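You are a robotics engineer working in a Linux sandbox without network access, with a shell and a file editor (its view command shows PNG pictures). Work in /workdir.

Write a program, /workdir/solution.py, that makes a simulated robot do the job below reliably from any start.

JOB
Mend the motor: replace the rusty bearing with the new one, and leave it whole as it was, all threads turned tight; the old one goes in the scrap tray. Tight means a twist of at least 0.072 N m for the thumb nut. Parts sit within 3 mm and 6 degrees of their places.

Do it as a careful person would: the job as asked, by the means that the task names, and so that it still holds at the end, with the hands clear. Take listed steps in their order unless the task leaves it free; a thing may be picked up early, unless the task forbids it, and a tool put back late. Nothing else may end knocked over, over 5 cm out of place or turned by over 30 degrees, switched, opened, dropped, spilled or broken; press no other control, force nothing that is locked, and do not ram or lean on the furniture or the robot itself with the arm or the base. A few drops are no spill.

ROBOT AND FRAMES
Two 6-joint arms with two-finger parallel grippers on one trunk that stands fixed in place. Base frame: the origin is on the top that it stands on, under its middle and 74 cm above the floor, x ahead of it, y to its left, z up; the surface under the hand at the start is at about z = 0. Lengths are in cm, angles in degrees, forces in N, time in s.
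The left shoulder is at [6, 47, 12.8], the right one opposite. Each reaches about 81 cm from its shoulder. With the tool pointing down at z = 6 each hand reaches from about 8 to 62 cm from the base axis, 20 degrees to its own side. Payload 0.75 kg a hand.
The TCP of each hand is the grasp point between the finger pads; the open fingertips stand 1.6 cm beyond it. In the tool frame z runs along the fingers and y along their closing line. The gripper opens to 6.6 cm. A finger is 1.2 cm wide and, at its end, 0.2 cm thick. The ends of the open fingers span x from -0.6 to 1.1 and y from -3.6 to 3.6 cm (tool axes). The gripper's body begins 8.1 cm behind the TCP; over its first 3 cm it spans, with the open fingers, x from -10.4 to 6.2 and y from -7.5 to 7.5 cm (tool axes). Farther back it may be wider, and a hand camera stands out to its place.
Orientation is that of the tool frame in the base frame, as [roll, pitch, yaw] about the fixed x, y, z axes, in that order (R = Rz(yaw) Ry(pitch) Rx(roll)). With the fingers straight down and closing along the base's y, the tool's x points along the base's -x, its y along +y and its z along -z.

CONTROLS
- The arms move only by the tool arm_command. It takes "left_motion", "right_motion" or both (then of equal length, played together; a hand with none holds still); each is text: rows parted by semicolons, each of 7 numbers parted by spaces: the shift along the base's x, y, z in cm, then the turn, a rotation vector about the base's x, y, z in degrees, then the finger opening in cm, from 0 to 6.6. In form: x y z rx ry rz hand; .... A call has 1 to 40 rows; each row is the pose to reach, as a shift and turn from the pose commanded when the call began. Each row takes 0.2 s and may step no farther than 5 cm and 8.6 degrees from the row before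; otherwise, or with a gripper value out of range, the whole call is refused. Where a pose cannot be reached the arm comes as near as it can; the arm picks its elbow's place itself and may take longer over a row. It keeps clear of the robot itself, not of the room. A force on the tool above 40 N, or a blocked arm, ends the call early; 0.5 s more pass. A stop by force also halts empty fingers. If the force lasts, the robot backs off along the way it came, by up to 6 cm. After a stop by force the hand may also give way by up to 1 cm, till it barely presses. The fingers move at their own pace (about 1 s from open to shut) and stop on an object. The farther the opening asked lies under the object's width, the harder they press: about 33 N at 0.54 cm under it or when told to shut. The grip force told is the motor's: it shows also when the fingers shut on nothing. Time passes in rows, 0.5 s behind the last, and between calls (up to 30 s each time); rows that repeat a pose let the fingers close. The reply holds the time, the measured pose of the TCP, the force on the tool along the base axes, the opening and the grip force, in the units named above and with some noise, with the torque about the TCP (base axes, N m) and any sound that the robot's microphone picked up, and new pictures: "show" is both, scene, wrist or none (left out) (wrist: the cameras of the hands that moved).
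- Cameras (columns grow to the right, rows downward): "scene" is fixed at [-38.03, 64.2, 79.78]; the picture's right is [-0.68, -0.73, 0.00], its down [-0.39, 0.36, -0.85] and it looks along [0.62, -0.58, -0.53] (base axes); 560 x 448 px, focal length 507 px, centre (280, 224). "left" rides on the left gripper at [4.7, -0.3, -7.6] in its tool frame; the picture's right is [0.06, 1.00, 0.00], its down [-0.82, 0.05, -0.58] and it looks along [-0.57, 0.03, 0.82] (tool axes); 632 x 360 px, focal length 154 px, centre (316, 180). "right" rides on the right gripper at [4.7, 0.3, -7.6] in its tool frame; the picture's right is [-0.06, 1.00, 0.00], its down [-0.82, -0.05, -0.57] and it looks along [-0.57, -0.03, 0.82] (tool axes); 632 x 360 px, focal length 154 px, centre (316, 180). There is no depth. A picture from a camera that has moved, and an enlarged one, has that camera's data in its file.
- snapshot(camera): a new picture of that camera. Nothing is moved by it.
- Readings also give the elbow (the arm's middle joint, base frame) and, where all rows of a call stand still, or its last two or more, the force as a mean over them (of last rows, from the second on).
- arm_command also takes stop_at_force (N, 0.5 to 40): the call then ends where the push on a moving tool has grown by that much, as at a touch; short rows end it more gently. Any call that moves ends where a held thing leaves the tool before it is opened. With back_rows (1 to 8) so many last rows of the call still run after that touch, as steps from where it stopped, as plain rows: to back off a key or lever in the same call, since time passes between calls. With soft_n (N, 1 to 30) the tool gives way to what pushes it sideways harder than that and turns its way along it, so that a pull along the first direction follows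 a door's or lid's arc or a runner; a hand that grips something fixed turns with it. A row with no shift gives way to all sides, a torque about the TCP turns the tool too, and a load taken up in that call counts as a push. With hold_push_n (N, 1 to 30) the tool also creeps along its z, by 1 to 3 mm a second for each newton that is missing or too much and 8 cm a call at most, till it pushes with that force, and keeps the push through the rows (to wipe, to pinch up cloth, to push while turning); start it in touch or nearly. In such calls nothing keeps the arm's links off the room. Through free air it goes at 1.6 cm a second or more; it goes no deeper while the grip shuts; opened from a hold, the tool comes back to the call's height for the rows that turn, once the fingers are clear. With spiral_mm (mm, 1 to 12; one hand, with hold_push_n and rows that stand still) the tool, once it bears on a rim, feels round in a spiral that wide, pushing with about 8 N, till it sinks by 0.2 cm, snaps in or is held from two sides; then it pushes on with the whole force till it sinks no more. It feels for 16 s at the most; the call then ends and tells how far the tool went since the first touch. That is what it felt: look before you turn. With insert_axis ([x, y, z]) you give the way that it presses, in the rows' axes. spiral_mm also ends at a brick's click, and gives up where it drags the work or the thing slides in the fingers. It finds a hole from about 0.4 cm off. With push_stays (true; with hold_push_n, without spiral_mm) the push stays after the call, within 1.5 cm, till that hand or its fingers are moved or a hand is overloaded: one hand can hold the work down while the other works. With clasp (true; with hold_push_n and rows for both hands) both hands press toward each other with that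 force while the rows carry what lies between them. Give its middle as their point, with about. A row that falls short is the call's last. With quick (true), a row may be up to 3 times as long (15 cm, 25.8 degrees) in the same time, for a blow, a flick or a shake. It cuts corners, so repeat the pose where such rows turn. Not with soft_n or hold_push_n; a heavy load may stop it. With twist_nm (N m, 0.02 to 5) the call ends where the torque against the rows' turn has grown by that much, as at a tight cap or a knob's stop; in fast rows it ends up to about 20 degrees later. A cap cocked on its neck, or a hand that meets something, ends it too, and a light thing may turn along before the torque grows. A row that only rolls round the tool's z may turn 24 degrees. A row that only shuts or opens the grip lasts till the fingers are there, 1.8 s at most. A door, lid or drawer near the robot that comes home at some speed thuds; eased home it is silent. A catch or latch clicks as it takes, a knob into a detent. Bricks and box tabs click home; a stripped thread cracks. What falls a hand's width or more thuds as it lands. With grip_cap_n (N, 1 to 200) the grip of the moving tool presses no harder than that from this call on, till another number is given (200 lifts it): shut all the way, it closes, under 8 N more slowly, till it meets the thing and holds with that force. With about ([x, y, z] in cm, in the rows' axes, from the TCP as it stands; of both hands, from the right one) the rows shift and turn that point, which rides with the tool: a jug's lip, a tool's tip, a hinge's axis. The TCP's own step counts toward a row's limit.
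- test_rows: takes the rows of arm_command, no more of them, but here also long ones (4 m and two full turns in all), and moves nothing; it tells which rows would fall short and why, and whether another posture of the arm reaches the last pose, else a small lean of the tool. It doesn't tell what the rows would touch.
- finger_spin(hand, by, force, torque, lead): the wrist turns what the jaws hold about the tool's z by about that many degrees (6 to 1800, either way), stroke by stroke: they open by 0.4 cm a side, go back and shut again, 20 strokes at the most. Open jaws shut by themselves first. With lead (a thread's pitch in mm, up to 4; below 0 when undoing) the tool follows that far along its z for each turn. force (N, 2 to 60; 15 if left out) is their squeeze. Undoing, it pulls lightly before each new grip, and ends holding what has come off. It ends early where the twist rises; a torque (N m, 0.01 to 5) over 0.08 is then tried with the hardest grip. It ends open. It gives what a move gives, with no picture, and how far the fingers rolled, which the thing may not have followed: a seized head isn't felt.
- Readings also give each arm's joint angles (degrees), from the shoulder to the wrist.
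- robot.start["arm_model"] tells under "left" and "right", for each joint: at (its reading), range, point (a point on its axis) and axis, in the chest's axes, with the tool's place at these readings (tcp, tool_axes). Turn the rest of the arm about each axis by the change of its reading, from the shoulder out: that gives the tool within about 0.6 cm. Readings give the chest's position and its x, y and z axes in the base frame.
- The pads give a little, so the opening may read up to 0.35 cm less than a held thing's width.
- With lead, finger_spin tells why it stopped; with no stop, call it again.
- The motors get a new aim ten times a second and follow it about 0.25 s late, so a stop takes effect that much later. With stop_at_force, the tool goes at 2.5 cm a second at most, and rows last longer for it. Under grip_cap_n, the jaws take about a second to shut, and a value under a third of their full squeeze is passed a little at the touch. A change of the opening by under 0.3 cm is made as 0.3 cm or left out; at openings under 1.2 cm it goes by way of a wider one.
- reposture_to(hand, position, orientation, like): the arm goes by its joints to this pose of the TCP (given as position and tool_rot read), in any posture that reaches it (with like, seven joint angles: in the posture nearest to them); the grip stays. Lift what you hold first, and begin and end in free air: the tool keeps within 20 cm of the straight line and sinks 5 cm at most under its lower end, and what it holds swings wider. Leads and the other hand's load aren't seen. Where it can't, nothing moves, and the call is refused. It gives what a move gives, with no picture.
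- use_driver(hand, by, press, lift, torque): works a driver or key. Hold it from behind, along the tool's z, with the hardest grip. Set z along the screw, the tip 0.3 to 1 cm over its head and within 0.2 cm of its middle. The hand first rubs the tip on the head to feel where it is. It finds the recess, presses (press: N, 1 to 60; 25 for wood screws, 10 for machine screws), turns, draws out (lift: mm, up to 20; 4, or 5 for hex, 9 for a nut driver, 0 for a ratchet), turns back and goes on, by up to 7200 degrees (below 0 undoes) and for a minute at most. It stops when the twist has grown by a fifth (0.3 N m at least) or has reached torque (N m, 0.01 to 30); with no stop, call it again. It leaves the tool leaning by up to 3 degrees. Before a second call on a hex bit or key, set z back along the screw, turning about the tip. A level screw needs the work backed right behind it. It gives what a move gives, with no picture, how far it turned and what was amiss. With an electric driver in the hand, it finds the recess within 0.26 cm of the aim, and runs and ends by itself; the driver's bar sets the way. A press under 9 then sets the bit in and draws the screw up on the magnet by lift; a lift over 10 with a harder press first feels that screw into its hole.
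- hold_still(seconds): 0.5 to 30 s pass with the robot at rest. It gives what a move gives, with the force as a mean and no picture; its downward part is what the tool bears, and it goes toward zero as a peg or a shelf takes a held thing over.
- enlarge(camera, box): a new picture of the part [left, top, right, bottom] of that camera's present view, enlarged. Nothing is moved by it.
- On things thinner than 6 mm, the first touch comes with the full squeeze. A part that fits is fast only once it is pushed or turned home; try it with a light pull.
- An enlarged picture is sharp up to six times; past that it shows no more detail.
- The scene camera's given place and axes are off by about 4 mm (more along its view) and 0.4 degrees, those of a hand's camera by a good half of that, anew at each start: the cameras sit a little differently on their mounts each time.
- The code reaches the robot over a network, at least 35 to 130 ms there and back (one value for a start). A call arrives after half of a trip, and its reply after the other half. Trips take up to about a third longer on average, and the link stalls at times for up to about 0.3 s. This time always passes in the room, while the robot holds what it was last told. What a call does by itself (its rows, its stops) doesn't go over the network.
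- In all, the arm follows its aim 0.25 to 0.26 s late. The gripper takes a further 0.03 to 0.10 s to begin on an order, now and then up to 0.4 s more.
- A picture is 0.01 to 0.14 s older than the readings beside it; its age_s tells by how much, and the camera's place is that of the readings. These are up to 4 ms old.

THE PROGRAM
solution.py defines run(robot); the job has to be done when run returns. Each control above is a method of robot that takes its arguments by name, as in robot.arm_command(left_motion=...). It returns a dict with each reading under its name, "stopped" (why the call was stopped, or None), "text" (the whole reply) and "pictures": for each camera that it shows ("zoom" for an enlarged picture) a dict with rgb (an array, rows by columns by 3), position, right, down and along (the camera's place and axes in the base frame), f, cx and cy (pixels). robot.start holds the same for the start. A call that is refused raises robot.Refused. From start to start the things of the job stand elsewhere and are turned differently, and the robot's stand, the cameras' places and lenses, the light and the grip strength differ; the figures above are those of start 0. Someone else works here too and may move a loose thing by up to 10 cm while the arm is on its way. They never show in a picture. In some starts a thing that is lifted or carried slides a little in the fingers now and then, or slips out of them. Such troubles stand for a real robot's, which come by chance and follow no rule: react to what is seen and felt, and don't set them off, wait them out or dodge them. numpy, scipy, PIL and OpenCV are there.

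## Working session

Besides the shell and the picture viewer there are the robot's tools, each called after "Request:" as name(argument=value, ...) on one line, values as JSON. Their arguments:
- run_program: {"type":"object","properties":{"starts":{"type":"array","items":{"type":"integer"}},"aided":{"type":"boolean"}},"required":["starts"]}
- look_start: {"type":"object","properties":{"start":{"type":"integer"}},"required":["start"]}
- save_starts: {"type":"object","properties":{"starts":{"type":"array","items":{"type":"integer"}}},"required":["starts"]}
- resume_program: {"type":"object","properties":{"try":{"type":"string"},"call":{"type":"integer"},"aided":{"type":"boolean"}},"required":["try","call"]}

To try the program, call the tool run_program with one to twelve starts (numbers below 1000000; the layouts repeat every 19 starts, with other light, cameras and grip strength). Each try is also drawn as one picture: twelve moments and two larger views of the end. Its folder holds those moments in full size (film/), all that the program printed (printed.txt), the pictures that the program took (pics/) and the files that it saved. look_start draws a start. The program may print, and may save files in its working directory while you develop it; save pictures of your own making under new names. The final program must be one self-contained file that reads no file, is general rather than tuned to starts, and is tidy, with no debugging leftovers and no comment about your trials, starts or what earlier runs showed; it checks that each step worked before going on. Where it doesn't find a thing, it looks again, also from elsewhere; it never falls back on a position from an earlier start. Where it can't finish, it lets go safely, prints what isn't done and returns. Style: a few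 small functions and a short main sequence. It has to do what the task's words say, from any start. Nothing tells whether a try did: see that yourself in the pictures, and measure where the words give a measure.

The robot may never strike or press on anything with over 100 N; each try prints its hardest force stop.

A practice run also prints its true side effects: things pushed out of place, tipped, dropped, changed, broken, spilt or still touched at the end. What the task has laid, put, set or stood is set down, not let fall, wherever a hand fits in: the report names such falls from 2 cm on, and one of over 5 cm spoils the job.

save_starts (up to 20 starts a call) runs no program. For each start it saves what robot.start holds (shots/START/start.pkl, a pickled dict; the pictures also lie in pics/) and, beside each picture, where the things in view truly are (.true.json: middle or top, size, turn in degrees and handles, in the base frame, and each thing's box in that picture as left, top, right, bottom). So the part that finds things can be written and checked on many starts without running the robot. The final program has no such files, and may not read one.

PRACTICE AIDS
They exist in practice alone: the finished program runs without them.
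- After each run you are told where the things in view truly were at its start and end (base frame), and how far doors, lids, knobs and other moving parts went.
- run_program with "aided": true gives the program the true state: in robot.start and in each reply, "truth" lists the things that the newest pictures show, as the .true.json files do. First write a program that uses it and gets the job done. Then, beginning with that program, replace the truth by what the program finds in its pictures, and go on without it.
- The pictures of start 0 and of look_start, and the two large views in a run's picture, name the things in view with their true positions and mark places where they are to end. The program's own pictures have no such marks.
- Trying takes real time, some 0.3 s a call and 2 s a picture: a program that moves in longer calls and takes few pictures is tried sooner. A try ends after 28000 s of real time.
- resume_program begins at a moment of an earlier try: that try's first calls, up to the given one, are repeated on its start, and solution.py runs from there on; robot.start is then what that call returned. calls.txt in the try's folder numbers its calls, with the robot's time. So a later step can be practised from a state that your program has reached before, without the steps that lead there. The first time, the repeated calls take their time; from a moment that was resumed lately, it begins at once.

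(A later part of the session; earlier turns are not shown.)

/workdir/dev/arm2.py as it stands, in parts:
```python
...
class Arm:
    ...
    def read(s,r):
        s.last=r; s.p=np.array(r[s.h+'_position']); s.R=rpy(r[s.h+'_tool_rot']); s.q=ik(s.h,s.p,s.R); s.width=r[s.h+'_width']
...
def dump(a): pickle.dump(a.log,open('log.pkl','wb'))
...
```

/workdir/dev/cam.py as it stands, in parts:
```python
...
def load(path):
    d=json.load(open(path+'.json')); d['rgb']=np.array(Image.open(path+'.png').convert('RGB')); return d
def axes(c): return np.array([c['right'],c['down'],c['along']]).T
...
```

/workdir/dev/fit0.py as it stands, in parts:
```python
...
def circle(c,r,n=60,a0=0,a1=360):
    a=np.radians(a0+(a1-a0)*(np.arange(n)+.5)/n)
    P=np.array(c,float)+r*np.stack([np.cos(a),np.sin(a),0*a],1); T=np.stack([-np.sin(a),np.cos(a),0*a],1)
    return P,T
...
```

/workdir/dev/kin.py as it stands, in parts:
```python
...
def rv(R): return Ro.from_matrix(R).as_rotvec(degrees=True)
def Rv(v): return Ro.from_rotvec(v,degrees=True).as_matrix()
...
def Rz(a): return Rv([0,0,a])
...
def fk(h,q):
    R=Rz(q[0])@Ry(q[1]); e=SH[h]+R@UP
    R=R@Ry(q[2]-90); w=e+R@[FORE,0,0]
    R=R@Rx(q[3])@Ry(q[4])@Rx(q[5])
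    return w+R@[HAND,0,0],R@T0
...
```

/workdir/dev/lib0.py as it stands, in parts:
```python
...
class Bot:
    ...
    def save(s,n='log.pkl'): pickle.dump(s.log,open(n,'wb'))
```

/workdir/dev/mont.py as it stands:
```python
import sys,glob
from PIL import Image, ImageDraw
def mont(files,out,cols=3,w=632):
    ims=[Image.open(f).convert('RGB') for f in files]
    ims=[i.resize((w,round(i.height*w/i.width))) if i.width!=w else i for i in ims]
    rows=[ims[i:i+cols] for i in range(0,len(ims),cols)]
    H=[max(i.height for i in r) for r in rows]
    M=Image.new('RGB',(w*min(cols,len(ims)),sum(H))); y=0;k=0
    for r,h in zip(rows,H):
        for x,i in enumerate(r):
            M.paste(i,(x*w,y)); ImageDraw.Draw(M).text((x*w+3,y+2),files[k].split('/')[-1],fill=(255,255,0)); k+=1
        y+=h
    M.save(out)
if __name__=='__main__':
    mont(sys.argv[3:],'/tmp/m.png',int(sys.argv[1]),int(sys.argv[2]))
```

Request:
run_program(starts=[0,1,6,7,13,15], aided=true)

```text
start 0: the program ran to its end; ended at 56 s after 71 calls; force stops 0; side effects: none; picture: runs/026_start0/film.png
truly, at the start (base frame, cm): new bearing middle [9.5, -6.6, 0.8], turned -85.0 degrees; fan wheel middle [25.0, -1.0, 14.8], turned -90.0 degrees; fan cowl middle [25.0, -1.0, 14.3], turned -90.0 degrees; scrap tray top [22.8, -25.6, 0.4], turned 146.0 degrees; scrap tray middle [22.8, -25.6, 1.4], turned 146.0 degrees; leaflet middle [49.1, -6.4, 13.3], turned -87.0 degrees
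truly, at the end (base frame, cm): new bearing middle [9.5, -6.6, 0.8], turned -85.0 degrees; fan wheel middle [25.0, -1.0, 14.8], turned -90.0 degrees; fan cowl middle [25.0, -1.0, 14.3], turned -90.0 degrees; scrap tray top [22.8, -25.6, 0.4], turned 146.0 degrees; scrap tray middle [22.8, -25.6, 1.4], turned 146.0 degrees
STOP stopped in row 5 (right hand): the arm was blocked (upper arm on something outside); the commanded pose is now the measured one

start 1: the program crashed; ended at 4 s after 5 calls; force stops 0; side effects: none; picture: runs/026_start1/film.png
truly, at the start (base frame, cm): new bearing middle [26.3, -12.2, 0.8], turned -168.0 degrees; fan wheel middle [30.0, 4.0, 14.8], turned -90.0 degrees; thumb nut middle [27.3, -0.7, 12.5], turned -90.0 degrees; fan cowl middle [30.0, 4.0, 14.3], turned -90.0 degrees; scrap tray top [37.4, -21.8, 0.4], turned -65.0 degrees; scrap tray middle [37.4, -21.8, 1.4], turned -65.0 degrees; leaflet middle [53.3, 12.6, 13.3], turned -88.0 degrees
truly, at the end (base frame, cm): new bearing middle [26.3, -12.2, 0.8], turned -168.0 degrees; fan wheel middle [30.0, 4.0, 14.8], turned -90.0 degrees; thumb nut middle [35.4, 4.0, 12.5], turned -90.0 degrees; thumb nut middle [27.3, -0.7, 12.5], turned -90.0 degrees; fan cowl middle [30.0, 4.0, 14.3], turned -90.0 degrees; scrap tray top [37.4, -21.8, 0.4], turned -65.0 degrees; scrap tray middle [37.4, -21.8, 1.4], turned -65.0 degrees; leaflet middle [53.3, 12.6, 13.3], turned -88.0 degrees
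Traceback (most recent call last):
  File "solution.py", line 8, in run
    for a in A.values(): home(a)
                         ~~~~^^^
  File "solution.py", line 7, in <lambda>
    home=lambda a:a.line((26,np.sign(SH[a.h][1])*44,33),tool(0),step=4)
                  ~~~~~~^^^^^^^^^^^^^^^^^^^^^^^^^^^^^^^^^^^^^^^^^^^^^^^
  File "/workdir/dev/arm2.py", line 43, in line
    return s.follow([ik(s.h,s.p+(p-s.p)*i/n,Rv(rot*i/n)@s.R) for i in range(1,n+1)],**k)
           ~~~~~~~~^^^^^^^^^^^^^^^^^^^^^^^^^^^^^^^^^^^^^^^^^^^^^^^^^^^^^^^^^^^^^^^^^^^^^
  File "/workdir/dev/arm2.py", line 39, in follow
    return s.send(Q+[Q[-1]]*hold,**k)
           ~~~~~~^^^^^^^^^^^^^^^^^^^^
  File "/workdir/dev/arm2.py", line 31, in send
    r=s.call('arm_command',**{s.h+'_motion':';'.join(rows)},**k)
  File "/workdir/dev/arm2.py", line 13, in call
    r=getattr(s.r,name)(**k)
Refused: 6.61 is not a number from 0 to 6.6

start 6: the program ran to its end; ended at 54 s after 70 calls; force stops 0; side effects: none; picture: runs/026_start6/film.png
truly, at the start (base frame, cm): new bearing middle [44.2, -11.0, 0.8], turned -172.0 degrees; fan wheel middle [35.0, -1.0, 14.8], turned -90.0 degrees; fan cowl middle [35.0, -1.0, 14.3], turned -90.0 degrees; scrap tray top [33.0, -25.4, 0.4], turned 60.0 degrees; scrap tray middle [33.0, -25.4, 1.4], turned 60.0 degrees; leaflet middle [61.5, 0.2, 13.3], turned -89.0 degrees
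truly, at the end (base frame, cm): new bearing middle [44.2, -11.0, 0.8], turned -172.0 degrees; fan wheel middle [35.0, -1.0, 14.8], turned -90.0 degrees; fan cowl middle [35.0, -1.0, 14.3], turned -90.0 degrees; scrap tray top [33.0, -25.4, 0.4], turned 60.0 degrees; scrap tray middle [33.0, -25.4, 1.4], turned 60.0 degrees

start 7: the program ran to its end; ended at 58 s after 73 calls; force stops 0; side effects: none; picture: runs/026_start7/film.png
truly, at the start (base frame, cm): new bearing middle [22.4, 17.4, 0.8], turned -71.0 degrees; fan wheel middle [20.0, 4.0, 14.8], turned -90.0 degrees; thumb nut middle [25.4, 4.0, 12.5], turned -90.0 degrees; thumb nut middle [17.3, 8.7, 12.5], turned -90.0 degrees; fan cowl middle [20.0, 4.0, 14.3], turned -90.0 degrees; scrap tray top [25.9, -15.0, 0.4], turned 114.0 degrees; scrap tray middle [25.9, -15.0, 1.4], turned 114.0 degrees; leaflet middle [46.6, 7.2, 13.3], turned -90.0 degrees
truly, at the end (base frame, cm): new bearing middle [22.4, 17.4, 0.8], turned -71.0 degrees; fan wheel middle [20.0, 4.0, 14.8], turned -90.0 degrees; fan cowl middle [20.0, 4.0, 14.3], turned -90.0 degrees; scrap tray top [25.9, -15.0, 0.4], turned 114.0 degrees; scrap tray middle [25.9, -15.0, 1.4], turned 114.0 degrees; leaflet middle [46.6, 7.2, 13.3], turned -90.0 degrees
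STOP stopped in row 5 (right hand): the arm was blocked (upper arm on something outside); the commanded pose is now the measured one
STOP stopped in row 3 (right hand): the arm was blocked (upper arm on something outside); the commanded pose is now the measured one
STOP stopped in row 3 (right hand): the arm was blocked (upper arm on something outside); the commanded pose is now the measured one

start 13: the program ran to its end; ended at 62 s after 71 calls; force stops 0; side effects: none; picture: runs/026_start13/film.png
truly, at the start (base frame, cm): new bearing middle [17.5, -2.3, 0.8], turned 57.0 degrees; fan wheel middle [35.0, 4.0, 14.8], turned -90.0 degrees; fan cowl middle [35.0, 4.0, 14.3], turned -90.0 degrees; scrap tray top [39.5, -14.5, 0.4], turned 36.0 degrees; scrap tray middle [39.5, -14.5, 1.4], turned 36.0 degrees; leaflet middle [62.2, 6.3, 13.3], turned -88.0 degrees
truly, at the end (base frame, cm): new bearing middle [17.5, -2.3, 0.8], turned 57.0 degrees; fan wheel middle [35.0, 4.0, 14.8], turned -90.0 degrees; fan cowl middle [35.0, 4.0, 14.3], turned -90.0 degrees; scrap tray top [39.5, -14.5, 0.4], turned 36.0 degrees
STOP stopped in row 5 (right hand): the arm was blocked (upper arm on something outside); the commanded pose is now the measured one

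start 15: the program ran to its end; ended at 57 s after 70 calls; force stops 0; side effects: none; picture: runs/026_start15/film.png
truly, at the start (base frame, cm): new bearing middle [42.6, -17.3, 0.8], turned -76.0 degrees; fan wheel middle [35.0, -6.0, 14.8], turned -90.0 degrees; thumb nut middle [32.3, -1.3, 12.5], turned -90.0 degrees; fan cowl middle [35.0, -6.0, 14.3], turned -90.0 degrees; scrap tray top [13.5, -9.1, 0.4], turned -15.0 degrees; scrap tray middle [13.5, -9.1, 1.4], turned -15.0 degrees; leaflet middle [59.4, -4.8, 13.3], turned -97.0 degrees
truly, at the end (base frame, cm): new bearing middle [42.6, -17.3, 0.8], turned -76.0 degrees; fan wheel middle [35.0, -6.0, 14.8], turned -90.0 degrees; fan cowl middle [35.0, -6.0, 14.3], turned -90.0 degrees; scrap tray top [13.5, -9.1, 0.4], turned -15.0 degrees
```

```bash
cd /workdir; python3 - <<'EOF'
import pickle,sys
sys.path.insert(0,'dev')
from arm2 import *
for s in (0,7,13):
    V=pickle.load(open(f'runs/026_start{s}/cal.pkl','rb'))['views']
    print(s,[(v['h'][0],np.round(v['q'][:3]).astype(int).tolist(),'SYNC' if abs(v['qc']-v['q'])[1:3].max()<.25 else '') for v in V[10:]])
print(sorted(round(v['q'][1]) for s in (0,6,7,13,15) for v in pickle.load(open(f'runs/026_start{s}/cal.pkl','rb'))['views'])[:30])
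EOF
python3 dev/mont.py 4 400 $(ls runs/026_start7/film/*.png | tail -8)
```

```text
0 [('r', [39, -20, 97], ''), ('r', [67, 7, 64], ''), ('r', [56, 16, 52], ''), ('r', [79, 16, 52], ''), ('r', [68, 7, 78], ''), ('r', [68, 11, 75], ''), ('r', [68, 16, 69], ''), ('r', [67, -4, 106], ''), ('r', [67, -32, 139], 'SYNC'), ('r', [38, -22, 99], '')]
7 [('r', [46, -20, 97], ''), ('r', [74, 7, 63], ''), ('r', [63, 17, 51], ''), ('r', [86, 16, 52], ''), ('r', [75, 13, 70], ''), ('r', [75, 18, 65], ''), ('r', [75, 17, 69], ''), ('r', [75, -4, 106], ''), ('r', [75, -22, 129], 'SYNC'), ('r', [71, -22, 125], 'SYNC')]
13 [('r', [31, -20, 97], ''), ('r', [60, 7, 63], ''), ('r', [48, 17, 51], ''), ('r', [72, 16, 52], ''), ('r', [61, 28, 48], ''), ('r', [60, 34, 38], ''), ('r', [60, 17, 68], ''), ('r', [60, -5, 107], ''), ('r', [60, -22, 129], 'SYNC'), ('r', [30, -21, 98], '')]
[-35, -34, -34, -34, -34, -34, -34, -32, -22, -22, -22, -22, -22, -22, -22, -22, -21, -21, -21, -21, -20, -20, -20, -20, -20, -20, -20, -20, -20, -20]
```

View /tmp/m.png

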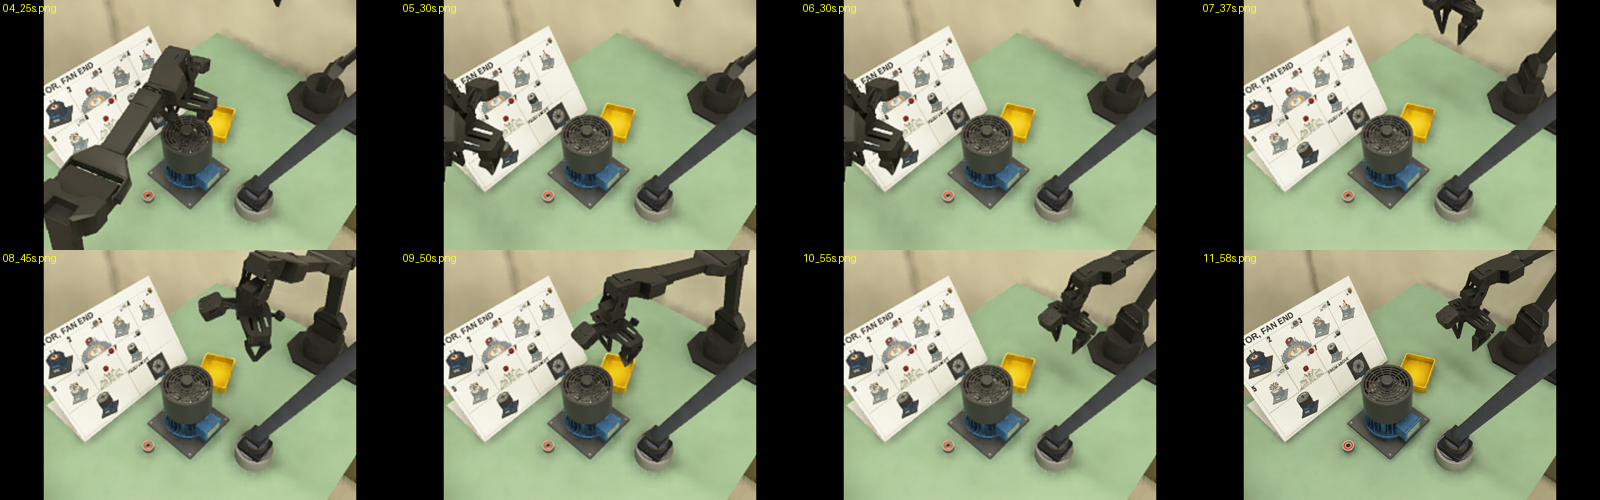

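```bash
cd /workdir
python3 - <<'EOF'
import pickle,sys,numpy as np
from PIL import Image
ims=[]
for s,ks in ((0,(11,14,16)),(7,(1,5,7)),(15,(12,15,6))):
    V=pickle.load(open(f'runs/026_start{s}/cal.pkl','rb'))['views']
    ims.append(np.hstack([np.array(Image.fromarray(V[k]['zoom']['rgb']).resize((560,319))) for k in ks]))
    print([(V[k]['zoom']['rgb'].shape,V[k]['zoom']['f']) for k in ks])
Image.fromarray(np.vstack(ims)).save('/tmp/m.png')
EOF
```

```text
[((360, 632, 3), 353.4), ((360, 632, 3), 307.3), ((360, 632, 3), 246.6)]
[((360, 632, 3), 340.4), ((360, 632, 3), 263.0), ((360, 632, 3), 232.2)]
[((360, 632, 3), 390.8), ((360, 632, 3), 258.4), ((360, 632, 3), 291.7)]
```

View /tmp/m.png

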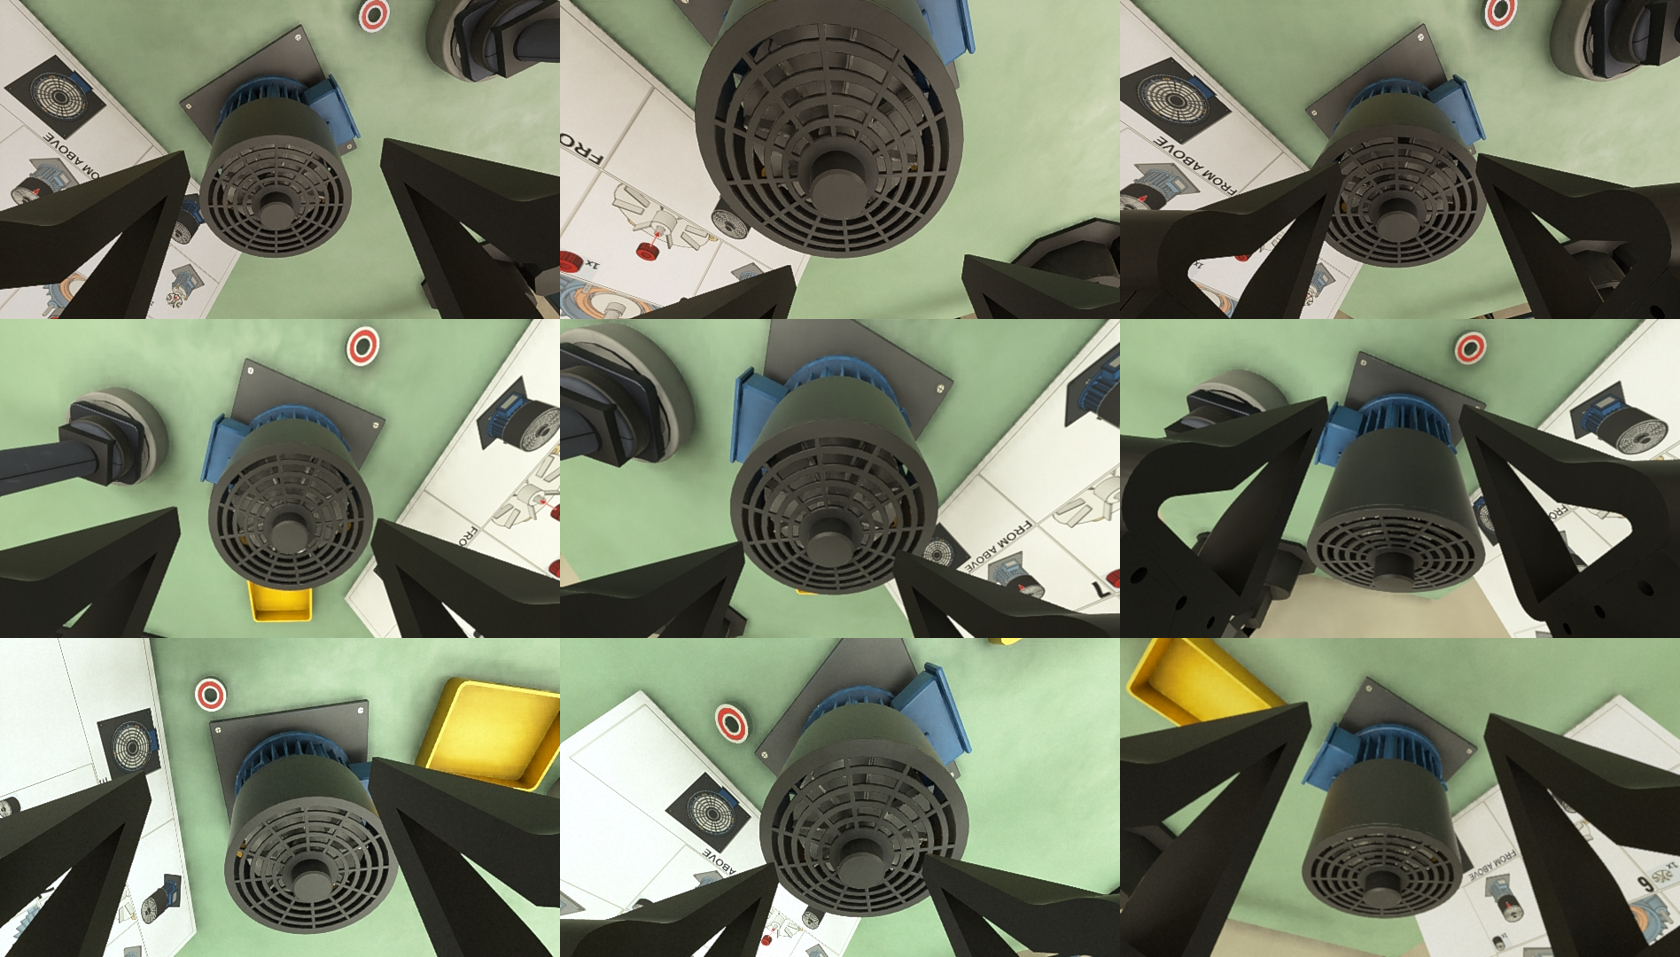

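```bash
cd /workdir; cat > dev/see.py <<'EOF'
import numpy as np, cv2
from kin import *
UPZ=np.array([0,0,1.])
def unit(v): return v/np.linalg.norm(v,axis=-1,keepdims=True)

class Shape:
    """Stacked upright cylinders (radius, bottom, top), with further circles (radius, height) and straight edges."""
    def __init__(s,solids,rings=(),lines=(),hiders=()):
        s.solids,s.rings,s.lines,s.hiders=solids,rings,lines,hiders
    def outline(s,eye,gap):
        P,T=[],[]
        def line(a,b):
            a,b=np.array(a,float),np.array(b,float); n=max(3,int(np.linalg.norm(b-a)/gap)); t=(np.arange(n)[:,None]+.5)/n
            P.append(a+(b-a)*t); T.append(np.tile(unit(b-a),(n,1)))
        for r,z in [*s.rings,*[(r,z) for r,*zs in s.solids for z in zs]]:
            a=np.linspace(0,2*np.pi,max(12,int(6.3*r/gap)),endpoint=False)
            P.append(np.c_[r*np.cos(a),r*np.sin(a),z+0*a]); T.append(np.c_[-np.sin(a),np.cos(a),0*a])
        for r,z0,z1 in s.solids:
            if np.hypot(*eye[:2])>1.3*r:
                for side in (-1,1):
                    a=np.arctan2(eye[1],eye[0])+side*np.arccos(r/np.hypot(*eye[:2])); x,y=r*np.cos(a),r*np.sin(a)
                    line((x,y,z0),(x,y,z1))
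        for a,b in s.lines: line(a,b)
        P,T=np.vstack(P),np.vstack(T); D=eye-P; seen=np.ones(len(P),bool)
        for x,y,r,z0,z1 in [*[(0,0,*c) for c in s.solids],*s.hiders]:
            t=np.sort(np.clip((np.array([z0+.01,z1-.01])-P[:,2:])/D[:,2:],0,1),axis=1); Q=P[:,:2]-(x,y)
            near=np.clip(-(Q*D[:,:2]).sum(1)/(D[:,:2]**2).sum(1),t[:,0],t[:,1])
            seen&=(t[:,0]==t[:,1])|(np.linalg.norm(Q+near[:,None]*D[:,:2],axis=1)>r-.01)
        return P[seen],T[seen]

def finger_hull(width,side):
    return np.array([(x,side*(width/2+y),z) for z,xs,ys in ((1.7,(-.25,.8),(0,.25)),(-3.2,(-2.1,2.7),(0,2.6)),(-6,(-2.1,3.4),(0,4.5))) for x in xs for y in ys])

class View:
    def __init__(s,pic,origin,axes,hulls=()):
        s.rgb,s.f,s.mid,s.origin,s.axes=pic['rgb'],pic['f'],np.array([pic['cx'],pic['cy']])-.5,origin,axes
        s.img=cv2.GaussianBlur(np.sqrt(s.rgb.astype(np.float32)+6)*16,(0,0),.8)
        hid=np.zeros(s.rgb.shape[:2],np.uint8)
        for h in hulls: cv2.fillConvexPoly(hid,cv2.convexHull(s.project(h).astype(np.int32)),1)
        s.free=1-cv2.dilate(hid,np.ones((7,7),np.uint8)).astype(np.float32)
        gx,gy=cv2.Sobel(s.img,-1,1,0)/8,cv2.Sobel(s.img,-1,0,1)/8
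        s.grain=np.dstack([(gx*gx-gy*gy).sum(2),2*(gx*gy).sum(2)])/((gx*gx+gy*gy).sum(2)+12)[...,None]*s.free[...,None]
    def project(s,P):
        X=(P-s.origin)@s.axes
        return s.mid+s.f*X[...,:2]/np.maximum(X[...,2:],.3)
    def ray(s,uv):
        d=(np.asarray(uv,float)-s.mid)/s.f
        return np.concatenate([d,np.ones(d.shape[:-1]+(1,))],-1)@s.axes.T
    def on_plane(s,uv,z):
        d=s.ray(uv); return s.origin+d*(z-s.origin[2])/d[...,2:]
    def sample(s,img,uv):
        uv=uv.astype(np.float32); return cv2.remap(img,uv[...,0],uv[...,1],cv2.INTER_LINEAR)
    def pixel(s,p): return max((p-s.origin)@s.axes[:,2],1)/s.f
    def edges(s,shape,p,R,gap=5):
        P,T=shape.outline((s.origin-p)@R,gap*s.pixel(p)); uv=s.project(P@R.T+p)
        t=s.project((P+1e-3*T)@R.T+p)-uv; size=np.linalg.norm(t,axis=1); keep=size>.4*np.median(size)
        return P[keep],uv[keep],unit(t[keep])[:,::-1]*[1,-1]

def search(view,shape,p,R,span,depths=(0,),turns=(0,),blur=2.):
    """Slides the outline over the picture; gives the place, orientation and score of the best match."""
    grain=cv2.GaussianBlur(view.grain,(0,0),blur); best=(p,R,-1); step=1.3*blur*view.pixel(p)
    ticks=np.arange(-(span//step),span//step+1)*step; shifts=np.stack(np.meshgrid(ticks,ticks,[0]),-1).reshape(-1,3)
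    shifts=shifts[np.linalg.norm(shifts,axis=1)<=span]
    for turn in turns:
        for depth in depths:
            p1,R1=p+unit(p-view.origin)*depth,Rz(turn)@R; P,_,n=view.edges(shape,p1,R1,8)
            want=np.c_[n[:,0]**2-n[:,1]**2,2*n[:,0]*n[:,1]]
            for part in np.array_split(shifts,len(shifts)//3000+1):
                score=(view.sample(grain,view.project(P@R1.T+p1+part[:,None]))*want).sum(2).mean(1)
                if score.max()>best[2]: best=(p1+part[score.argmax()],R1,score.max())
    return best

def refine(view,shape,p,R,slack,reaches=(6,4,3,2,2),info=None):
    """Pulls the outline onto the nearest edges; slack is how freely it shifts (cm) and turns (degrees) along each axis."""
    x=np.zeros(6); prior=np.diag(1/np.array(slack,float)**2)
    pose=lambda x:(p+x[:3],Rv(x[3:])@R)
    for reach in reaches:
        P,uv,n=view.edges(shape,*pose(x),4)
        s=np.arange(-reach-1,reach+1.1,.5); line=uv[:,None]+n[:,None]*s[:,None]; along=(n[:,::-1]*[1,-1])[:,None]
        profile=sum(view.sample(view.img,line+k*along) for k in (-1.2,0,1.2))/3
        g=np.linalg.norm(profile[:,2:]-profile[:,:-2],axis=2); s=s[2:-2]; a,b,c=g[:,:-2],g[:,1:-1],g[:,2:]
        pick=(np.sqrt(b)*((b>=a)&(b>c))*np.exp(-(s/reach)**2)).argmax(1); a,b,c=(v[np.arange(len(P)),pick] for v in (a,b,c))
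        gap=s[pick]+np.clip(.25*(a-c)/np.minimum(a-2*b+c,-1e-6),-.5,.5)
        free=view.sample(view.free,line[:,[0,-1]]).min(1)>.99; weight=free*(b>=a)*(b>c)*np.clip(b/8,0,1)**2
        J=np.stack([((view.project(P@pose(x+d)[1].T+pose(x+d)[0])-uv)*n).sum(1)/1e-3 for d in np.eye(6)*1e-3],1); dx=np.zeros(6)
        for _ in range(6):
            w=weight/(1+((gap-J@dx)/(reach/3))**2)**2/4
            dx=np.linalg.solve(J.T@(J*w[:,None])+prior,J.T@(w*gap)-prior@x)
        x=x+dx
    good=free&(abs(gap-J@dx)<1)&(weight>.1)
    if info is not None: info.update(P=P,uv=uv,n=n,res=gap-J@dx,good=good,free=free,H=J.T@(J*w[:,None]),b=b,J=J,w=w)
    return (*pose(x),good.sum()/max(free.sum(),.4*len(P)))

def square(h,z): 
    c=[(h,h,z),(-h,h,z),(-h,-h,z),(h,-h,z)]; return list(zip(c,c[1:]+c[:1]))
def draw(view,items,k=1):
    im=cv2.resize(view.rgb,None,fx=k,fy=k,interpolation=cv2.INTER_CUBIC)
    cs,_=cv2.findContours((view.free<.5).astype(np.uint8),cv2.RETR_LIST,cv2.CHAIN_APPROX_NONE); cv2.drawContours(im,[c*k for c in cs],-1,(255,0,255),1)
    for shape,p,R in items:
        for u,v in (view.edges(shape,p,R,6)[1]+.5)*k-.5:
            if abs(u)<1e4 and abs(v)<1e4: cv2.circle(im,(int(round(u*4)),int(round(v*4))),4,(0,255,255),-1,cv2.LINE_AA,2)
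    return im
def sheet(ims,cols,w=None,out='/tmp/m.png'):
    from PIL import Image
    if w: ims=[cv2.resize(i,(w,round(i.shape[0]*w/i.shape[1])),interpolation=cv2.INTER_AREA) for i in ims]
    H=max(i.shape[0] for i in ims);W=max(i.shape[1] for i in ims); M=np.zeros((H*((len(ims)+cols-1)//cols),W*cols,3),np.uint8)
    for k,i in enumerate(ims): M[H*(k//cols):H*(k//cols)+i.shape[0],W*(k%cols):W*(k%cols)+i.shape[1]]=i
    Image.fromarray(M).save(out)
np.set_printoptions(precision=2,suppress=True,linewidth=200)
EOF
cat > dev/cal1.py <<'EOF'
import pickle,sys,time
from see import *
CT=17.7
COWL=Shape([(6.65,9.2,CT),(1.5,CT,19.3)],rings=[(5.75,CT)])
HID=[(0,0,6.65,9.2,CT),(0,0,6.3,.7,9.2),(-7.5,0,3,3,7.5)]
PLATE=Shape([],lines=square(8.5,.6),hiders=HID)
MOTOR=Shape(COWL.solids,COWL.rings,PLATE.lines,HID[1:])
def nominal(v,key='zoom'):
    c=v[key]; p,R=fk(v['h'],v['q'])
    return View(c,np.array(c['position']),np.array([c['right'],c['down'],c['along']]).T,[finger_hull(v['w'],s)@R.T+p for s in(-1,1)])
def fit(view,m):
    p=np.array([*m,0.]); I=np.eye(3)
    top=Shape([(r,a-CT,b-CT) for r,a,b in COWL.solids],[(5.75,0)])
    t,_,s1=search(view,top,p+CT*UPZ,I,4.5,depths=(-1.5,-.75,0,.75,1.5))
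    b,Rb,s2=search(view,PLATE,t-CT*UPZ,I,2.5,turns=range(-9,10,3))
    up=unit(t-b); R=Rv(np.degrees(np.cross(UPZ,up)))@Rb
    info={}; p,R,s=refine(view,MOTOR,t-R[:,2]*CT,R,[2,2,2,5,5,5],(8,6,4,3,2,2),info)
    return p,R,(s1,s2,s),info
if __name__=='__main__':
    out=[];ims=[]
    for s in (0,6,7,13,15):
        V=pickle.load(open(f'/workdir/runs/026_start{s}/cal.pkl','rb'))['views']
        for k,v in enumerate(V):
            view=nominal(v); t0=time.time(); p,R,sc,info=fit(view,v['m'])
            if s==0: print(s,v['h'],k,p+R[:,2]*CT-[*v['m'],CT],rv(R),np.array(sc),'%.1fs'%(time.time()-t0))
            out.append(dict(s=s,k=k,h=v['h'],q=v['q'],qc=v['qc'],m=v['m'],p=p,R=R,sc=sc,H=info['H'],o=view.origin,A=view.axes))
            if (s,k) in ((0,11),(0,14),(7,5),(15,15)): ims.append(draw(view,[(MOTOR,p,R)]))
    pickle.dump(out,open('/tmp/fits.pkl','wb')); sheet(ims,2)
EOF
cd dev; python3 cal1.py
```

```text
0 left 0 [-0.26 -2.63  0.86] [4.8  0.08 2.22] [0.31 0.49 0.66] 0.1s
0 left 1 [-0.93 -0.81  0.58] [-1.75  1.52  0.34] [0.49 0.56 0.76] 0.1s
0 left 2 [-0.73 -0.74  0.85] [-1.98  1.06  0.3 ] [0.49 0.62 0.74] 0.2s
0 left 3 [-0.84 -0.64  0.15] [-1.94  2.33  0.35] [0.49 0.55 0.76] 0.1s
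0 left 4 [-0.76 -0.49  0.47] [-2.5   1.79  0.22] [0.39 0.1  0.76] 0.6s
0 left 5 [-0.69 -0.52 -0.5 ] [-2.43  2.51  0.79] [0.38 0.39 0.53] 0.3s
0 left 6 [-0.3  -1.63 -0.98] [1.37 3.44 0.47] [0.37 0.46 0.58] 0.2s
0 left 7 [-0.21 -0.61  0.57] [0.49 1.69 1.52] [0.52 0.67 0.63] 0.2s
0 left 8 [0.15 0.01 1.16] [-2.71  1.53  1.59] [0.18 0.52 0.84] 0.1s
0 left 9 [-0.16 -2.29  1.  ] [ 3.3  -0.08  1.96] [0.27 0.48 0.73] 0.1s
0 right 10 [-1.54 -2.54 -1.3 ] [-4.28  0.39  3.9 ] [0.16 0.65 0.66] 0.1s
0 right 11 [ 0.7  -1.4  -1.03] [-3.98 -0.56  3.49] [0.47 0.57 0.75] 0.1s
0 right 12 [ 0.02 -1.87 -1.11] [-4.08  0.01  3.37] [0.39 0.69 0.77] 0.2s
0 right 13 [ 1.86 -0.66 -1.32] [-4.77 -0.03  3.19] [0.42 0.52 0.63] 0.1s
0 right 14 [ 1.38 -1.13 -0.61] [ 3.34 -3.49  4.16] [0.35 0.12 0.37] 0.5s
0 right 15 [ 1.1  -0.98 -0.74] [-4.06 -1.64  3.93] [0.37 0.3  0.69] 0.3s
0 right 16 [ 0.91 -0.84 -1.28] [-4.01  0.09  4.03] [0.37 0.49 0.62] 0.2s
0 right 17 [-0.41 -0.5  -0.88] [-4.28 -0.53  4.62] [0.21 0.6  0.48] 0.2s
0 right 18 [-0.64  0.73 -0.3 ] [-6.79  1.62  3.46] [0.09 0.53 0.45] 0.1s
0 right 19 [-1.95 -2.76 -1.11] [-3.85  1.06  3.83] [0.15 0.46 0.65] 0.1s
```

View /tmp/m.png

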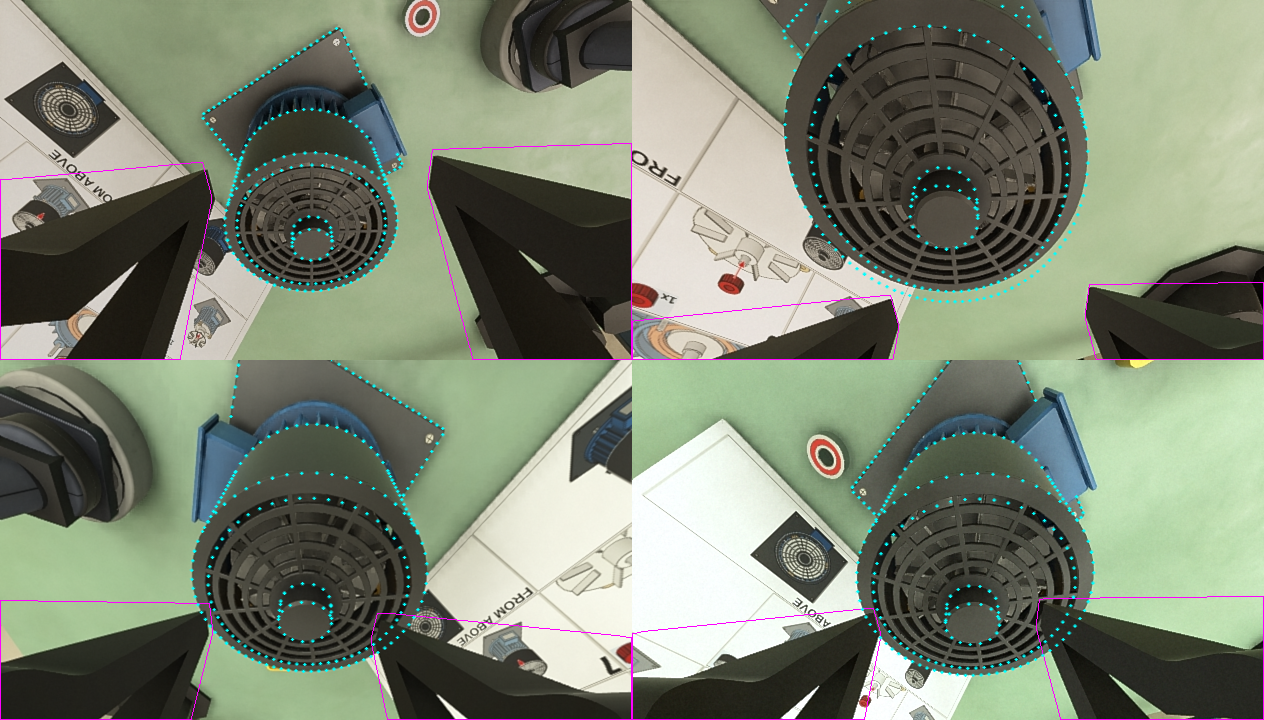

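```bash
cd /workdir/dev; python3 - <<'EOF'
s=open('see.py').read()
a=s.index('class Shape'); b=s.index('def finger_hull')
s=s[:a]+'''class Shape:
    """Upright cylinders (radius, bottom, top) on one axis, boxes (x0, x1, half width, bottom, top, turn) and further circles (radius, height).
    The bulk, cylinders (x, y, radius, bottom, top), hides edges and shows none."""
    def __init__(s,rounds=(),boxes=(),rings=(),bulk=()):
        s.rounds,s.boxes,s.rings,s.bulk=rounds,boxes,rings,bulk
    def outline(s,eye,gap):
        P,T=[],[]
        def line(a,b):
            n=max(2,int(np.linalg.norm(b-a)/gap)); t=(np.arange(n)[:,None]+.5)/n
            P.append(a+(b-a)*t); T.append(np.tile(unit(b-a),(n,1)))
        for r,z in [*s.rings,*[(r,z) for r,*zs in s.rounds for z in zs]]:
            a=np.linspace(0,2*np.pi,max(12,int(6.3*r/gap)),endpoint=False)
            P.append(np.c_[r*np.cos(a),r*np.sin(a),z+0*a]); T.append(np.c_[-np.sin(a),np.cos(a),0*a])
        for r,z0,z1 in s.rounds:
            for side in (-1,1) if np.hypot(*eye[:2])>1.3*r else ():
                a=np.arctan2(eye[1],eye[0])+side*np.arccos(r/np.hypot(*eye[:2]))
                line(*np.array([(r*np.cos(a),r*np.sin(a),z) for z in (z0,z1)]))
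        for x0,x1,y,z0,z1,turn in s.boxes:
            for z in (z0,z1):
                corners=np.array([(x0,-y,z),(x1,-y,z),(x1,y,z),(x0,y,z)])@Rz(turn).T
                for k in range(4): line(corners[k-1],corners[k])
        P,T=np.vstack(P),np.vstack(T); seen=~s.hides(P,eye)
        return P[seen],T[seen]
    def hides(s,P,eye):
        D=eye-P+1e-9; hidden=np.zeros(len(P),bool)
        for x,y,r,z0,z1 in [*[(0,0,*c) for c in s.rounds],*s.bulk]:
            t=np.sort(np.clip((np.array([z0+.01,z1-.01])-P[:,2:])/D[:,2:],0,1),axis=1); Q=P[:,:2]-(x,y)
            near=np.clip(-(Q*D[:,:2]).sum(1)/(D[:,:2]**2).sum(1),t[:,0],t[:,1])
            hidden|=(t[:,0]<t[:,1])&(np.linalg.norm(Q+near[:,None]*D[:,:2],axis=1)<r-.01)
        for x0,x1,y,z0,z1,turn in s.boxes:
            t=np.sort((np.array([[(x0+.01,.01-y,z0+.01)],[(x1-.01,y-.01,z1-.01)]])-P@Rz(turn))/(D@Rz(turn)),axis=0)
            hidden|=np.maximum(t[0].max(1),0)<np.minimum(t[1].min(1),1)
        return hidden

'''+s[b:]
s=s.replace("((1.7,(-.25,.8),(0,.25)),(-3.2,(-2.1,2.7),(0,2.6)),(-6,(-2.1,3.4),(0,4.5)))","((1.7,(-.25,.8),(0,.2)),(-4,(-2,2.4),(0,2.3)),(-6.5,(-2,2.4),(0,4)))")
open('see.py','w').write(s)
EOF
cat > geo.py <<'EOF'
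from see import *
def bundle(make,g,items,sig=.15,iters=4,slack=[2,2,2,5,5,5],reaches=(4,3,2,2)):
    """items: [view,p,R]; g: dict of parameters; make(g)->Shape"""
    keys=list(g); g0=dict(g)
    for it in range(iters):
        H=np.eye(len(keys))/sig**2; b=-np.array([g[k]-g0[k] for k in keys])/sig**2; sc=[]; rms=[]
        for item in items:
            view,p,R=item[:3]; info={}; p,R,s=refine(view,make(g),p,R,slack,reaches,info); item[1:3]=p,R; sc.append(s)
            if s<.4: continue
            uv=view.project(info['P']@R.T+p); G=[]
            for k in keys:
                P2=make({**g,k:g[k]+.02}).outline((view.origin-p)@R,.25*view.pixel(p))[0]; P1=make(g).outline((view.origin-p)@R,.25*view.pixel(p))[0]
                from scipy.spatial import cKDTree
                a=P1[cKDTree(P1).query(info['P'])[1]]; d,i=cKDTree(P2).query(a); e=((view.project(P2[i]@R.T+p)-view.project(a@R.T+p))*info['n']).sum(1)/.02
                G.append(e*(d<.05))
            G=np.array(G).T; J=info['J']; w=info['w']; r=info['res']; A=np.linalg.inv(J.T@(J*w[:,None])+np.diag(1/np.array(slack)**2.)); B=J.T@(G*w[:,None])
            H+=G.T@(G*w[:,None])-B.T@A@B; b+=G.T@(w*r)-B.T@A@(J.T@(w*r)); rms.append(np.sqrt((w*r*r).sum()/w.sum()))
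        d=np.linalg.solve(H,b); g={k:g[k]+x for k,x in zip(keys,d)}
        print(it,{k:round(float(v),2) for k,v in g.items()},'score %.2f rms %.2f'%(np.median(sc),np.median(rms)))
    return g
EOF
cat > cal2.py <<'EOF'
from cal1 import *
from geo import *
EOF
sed -i 's/^COWL=.*/COWL=Shape([(6.65,9.2,CT),(1.5,CT,19.3)],rings=[(5.75,CT)])/; s/^PLATE=.*/PLATE=Shape(boxes=[(-8.5,8.5,8.5,0,.6,0)],bulk=HID)/; s/^MOTOR=.*/MOTOR=Shape(COWL.rounds,PLATE.boxes,COWL.rings,HID[1:])/; s/COWL.solids\],\[(5.75,0)\]/COWL.rounds],rings=[(5.75,0)]/' cal1.py
cat >> cal2.py <<'EOF'
items=[];meta=[]
for s in (0,6,7,13,15):
    for k,v in enumerate(pickle.load(open(f'/workdir/runs/026_start{s}/cal.pkl','rb'))['views']):
        if k%10 in (1,2,3,5,6):
            view=nominal(v); p,R,sc,info=fit(view,v['m'])
            if sc[2]>.55: items.append([view,p,R])
print(len(items))
make=lambda g:Shape([(6.65,9.2,g['ct']),(g['kr'],g['ct'],19.3)],[(-g['h'],g['h'],g['h'],0,g['pt'],0)],[(g['ri'],g['ct'])],HID[1:])
g=bundle(make,dict(ct=17.7,kr=1.5,h=8.5,pt=.6,ri=5.75),items,iters=4)
view,p,R=items[3]; ims=[draw(v,[(make(g),p,R)],2)[y:y+420,300:950] for (v,p,R),y in ((items[3],150),(items[26],150))]
# top view
view,p,R=items[3]; t=np.arange(-7,7,1/30); X,Y=np.meshgrid(t,t); ims.append(view.sample(view.rgb,view.project(np.dstack([X,Y,0*X+g['ct']])@R.T+p)))
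sheet(ims,3)
EOF
python3 cal2.py
```

```text
50
0 {'ct': 17.72, 'kr': 1.5, 'h': 8.52, 'pt': 0.64, 'ri': 5.75} score 0.74 rms 0.30
1 {'ct': 17.74, 'kr': 1.49, 'h': 8.53, 'pt': 0.68, 'ri': 5.76} score 0.76 rms 0.29
2 {'ct': 17.76, 'kr': 1.49, 'h': 8.54, 'pt': 0.7, 'ri': 5.76} score 0.77 rms 0.28
3 {'ct': 17.78, 'kr': 1.49, 'h': 8.55, 'pt': 0.71, 'ri': 5.77} score 0.78 rms 0.28
```

View /tmp/m.png

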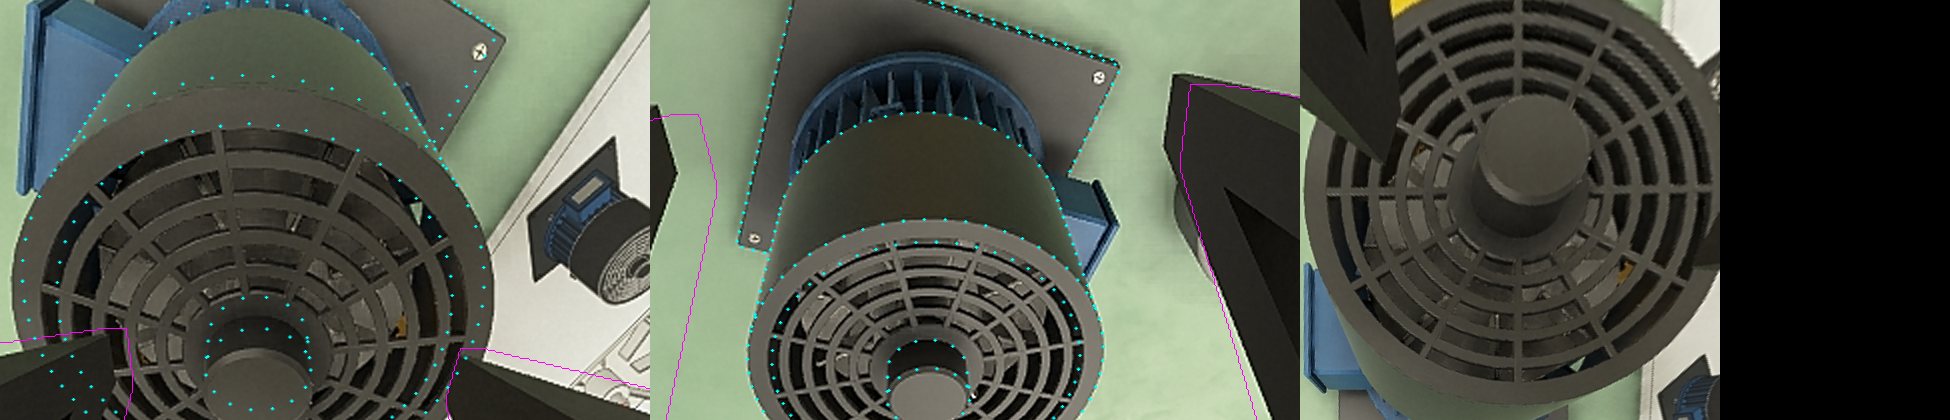

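```bash
cd /workdir/dev; sed -i 's/^CT=17.7/CT=17.85/; s/(-8.5,8.5,8.5,0,.6,0)/(-8.57,8.57,8.57,0,.8,0)/' cal1.py; python3 - <<'EOF'
s=open('cal2.py').read()
s=s.replace("sc[2]>.55","sc[2]>.68").replace("ct=17.7,kr=1.5,h=8.5,pt=.6,ri=5.75),items,iters=4","ct=17.85,kr=1.5,h=8.57,pt=.8,ri=5.78,r=6.65,zb=9.2),items,iters=7").replace("(6.65,9.2,g['ct'])","(g['r'],g['zb'],g['ct'])")
s=s[:s.index('view,p,R=items[3]')]
open('cal2.py','w').write(s)
EOF
python3 cal2.py | tail -4
```

```text
3 {'ct': 17.82, 'kr': 1.5, 'h': 8.57, 'pt': 0.77, 'ri': 5.93, 'r': 6.68, 'zb': 9.23} score 0.92 rms 0.25
4 {'ct': 17.81, 'kr': 1.49, 'h': 8.57, 'pt': 0.76, 'ri': 5.93, 'r': 6.68, 'zb': 9.22} score 0.93 rms 0.23
5 {'ct': 17.81, 'kr': 1.49, 'h': 8.57, 'pt': 0.76, 'ri': 5.94, 'r': 6.68, 'zb': 9.22} score 0.94 rms 0.22
6 {'ct': 17.81, 'kr': 1.49, 'h': 8.57, 'pt': 0.76, 'ri': 5.94, 'r': 6.68, 'zb': 9.22} score 0.94 rms 0.22
```

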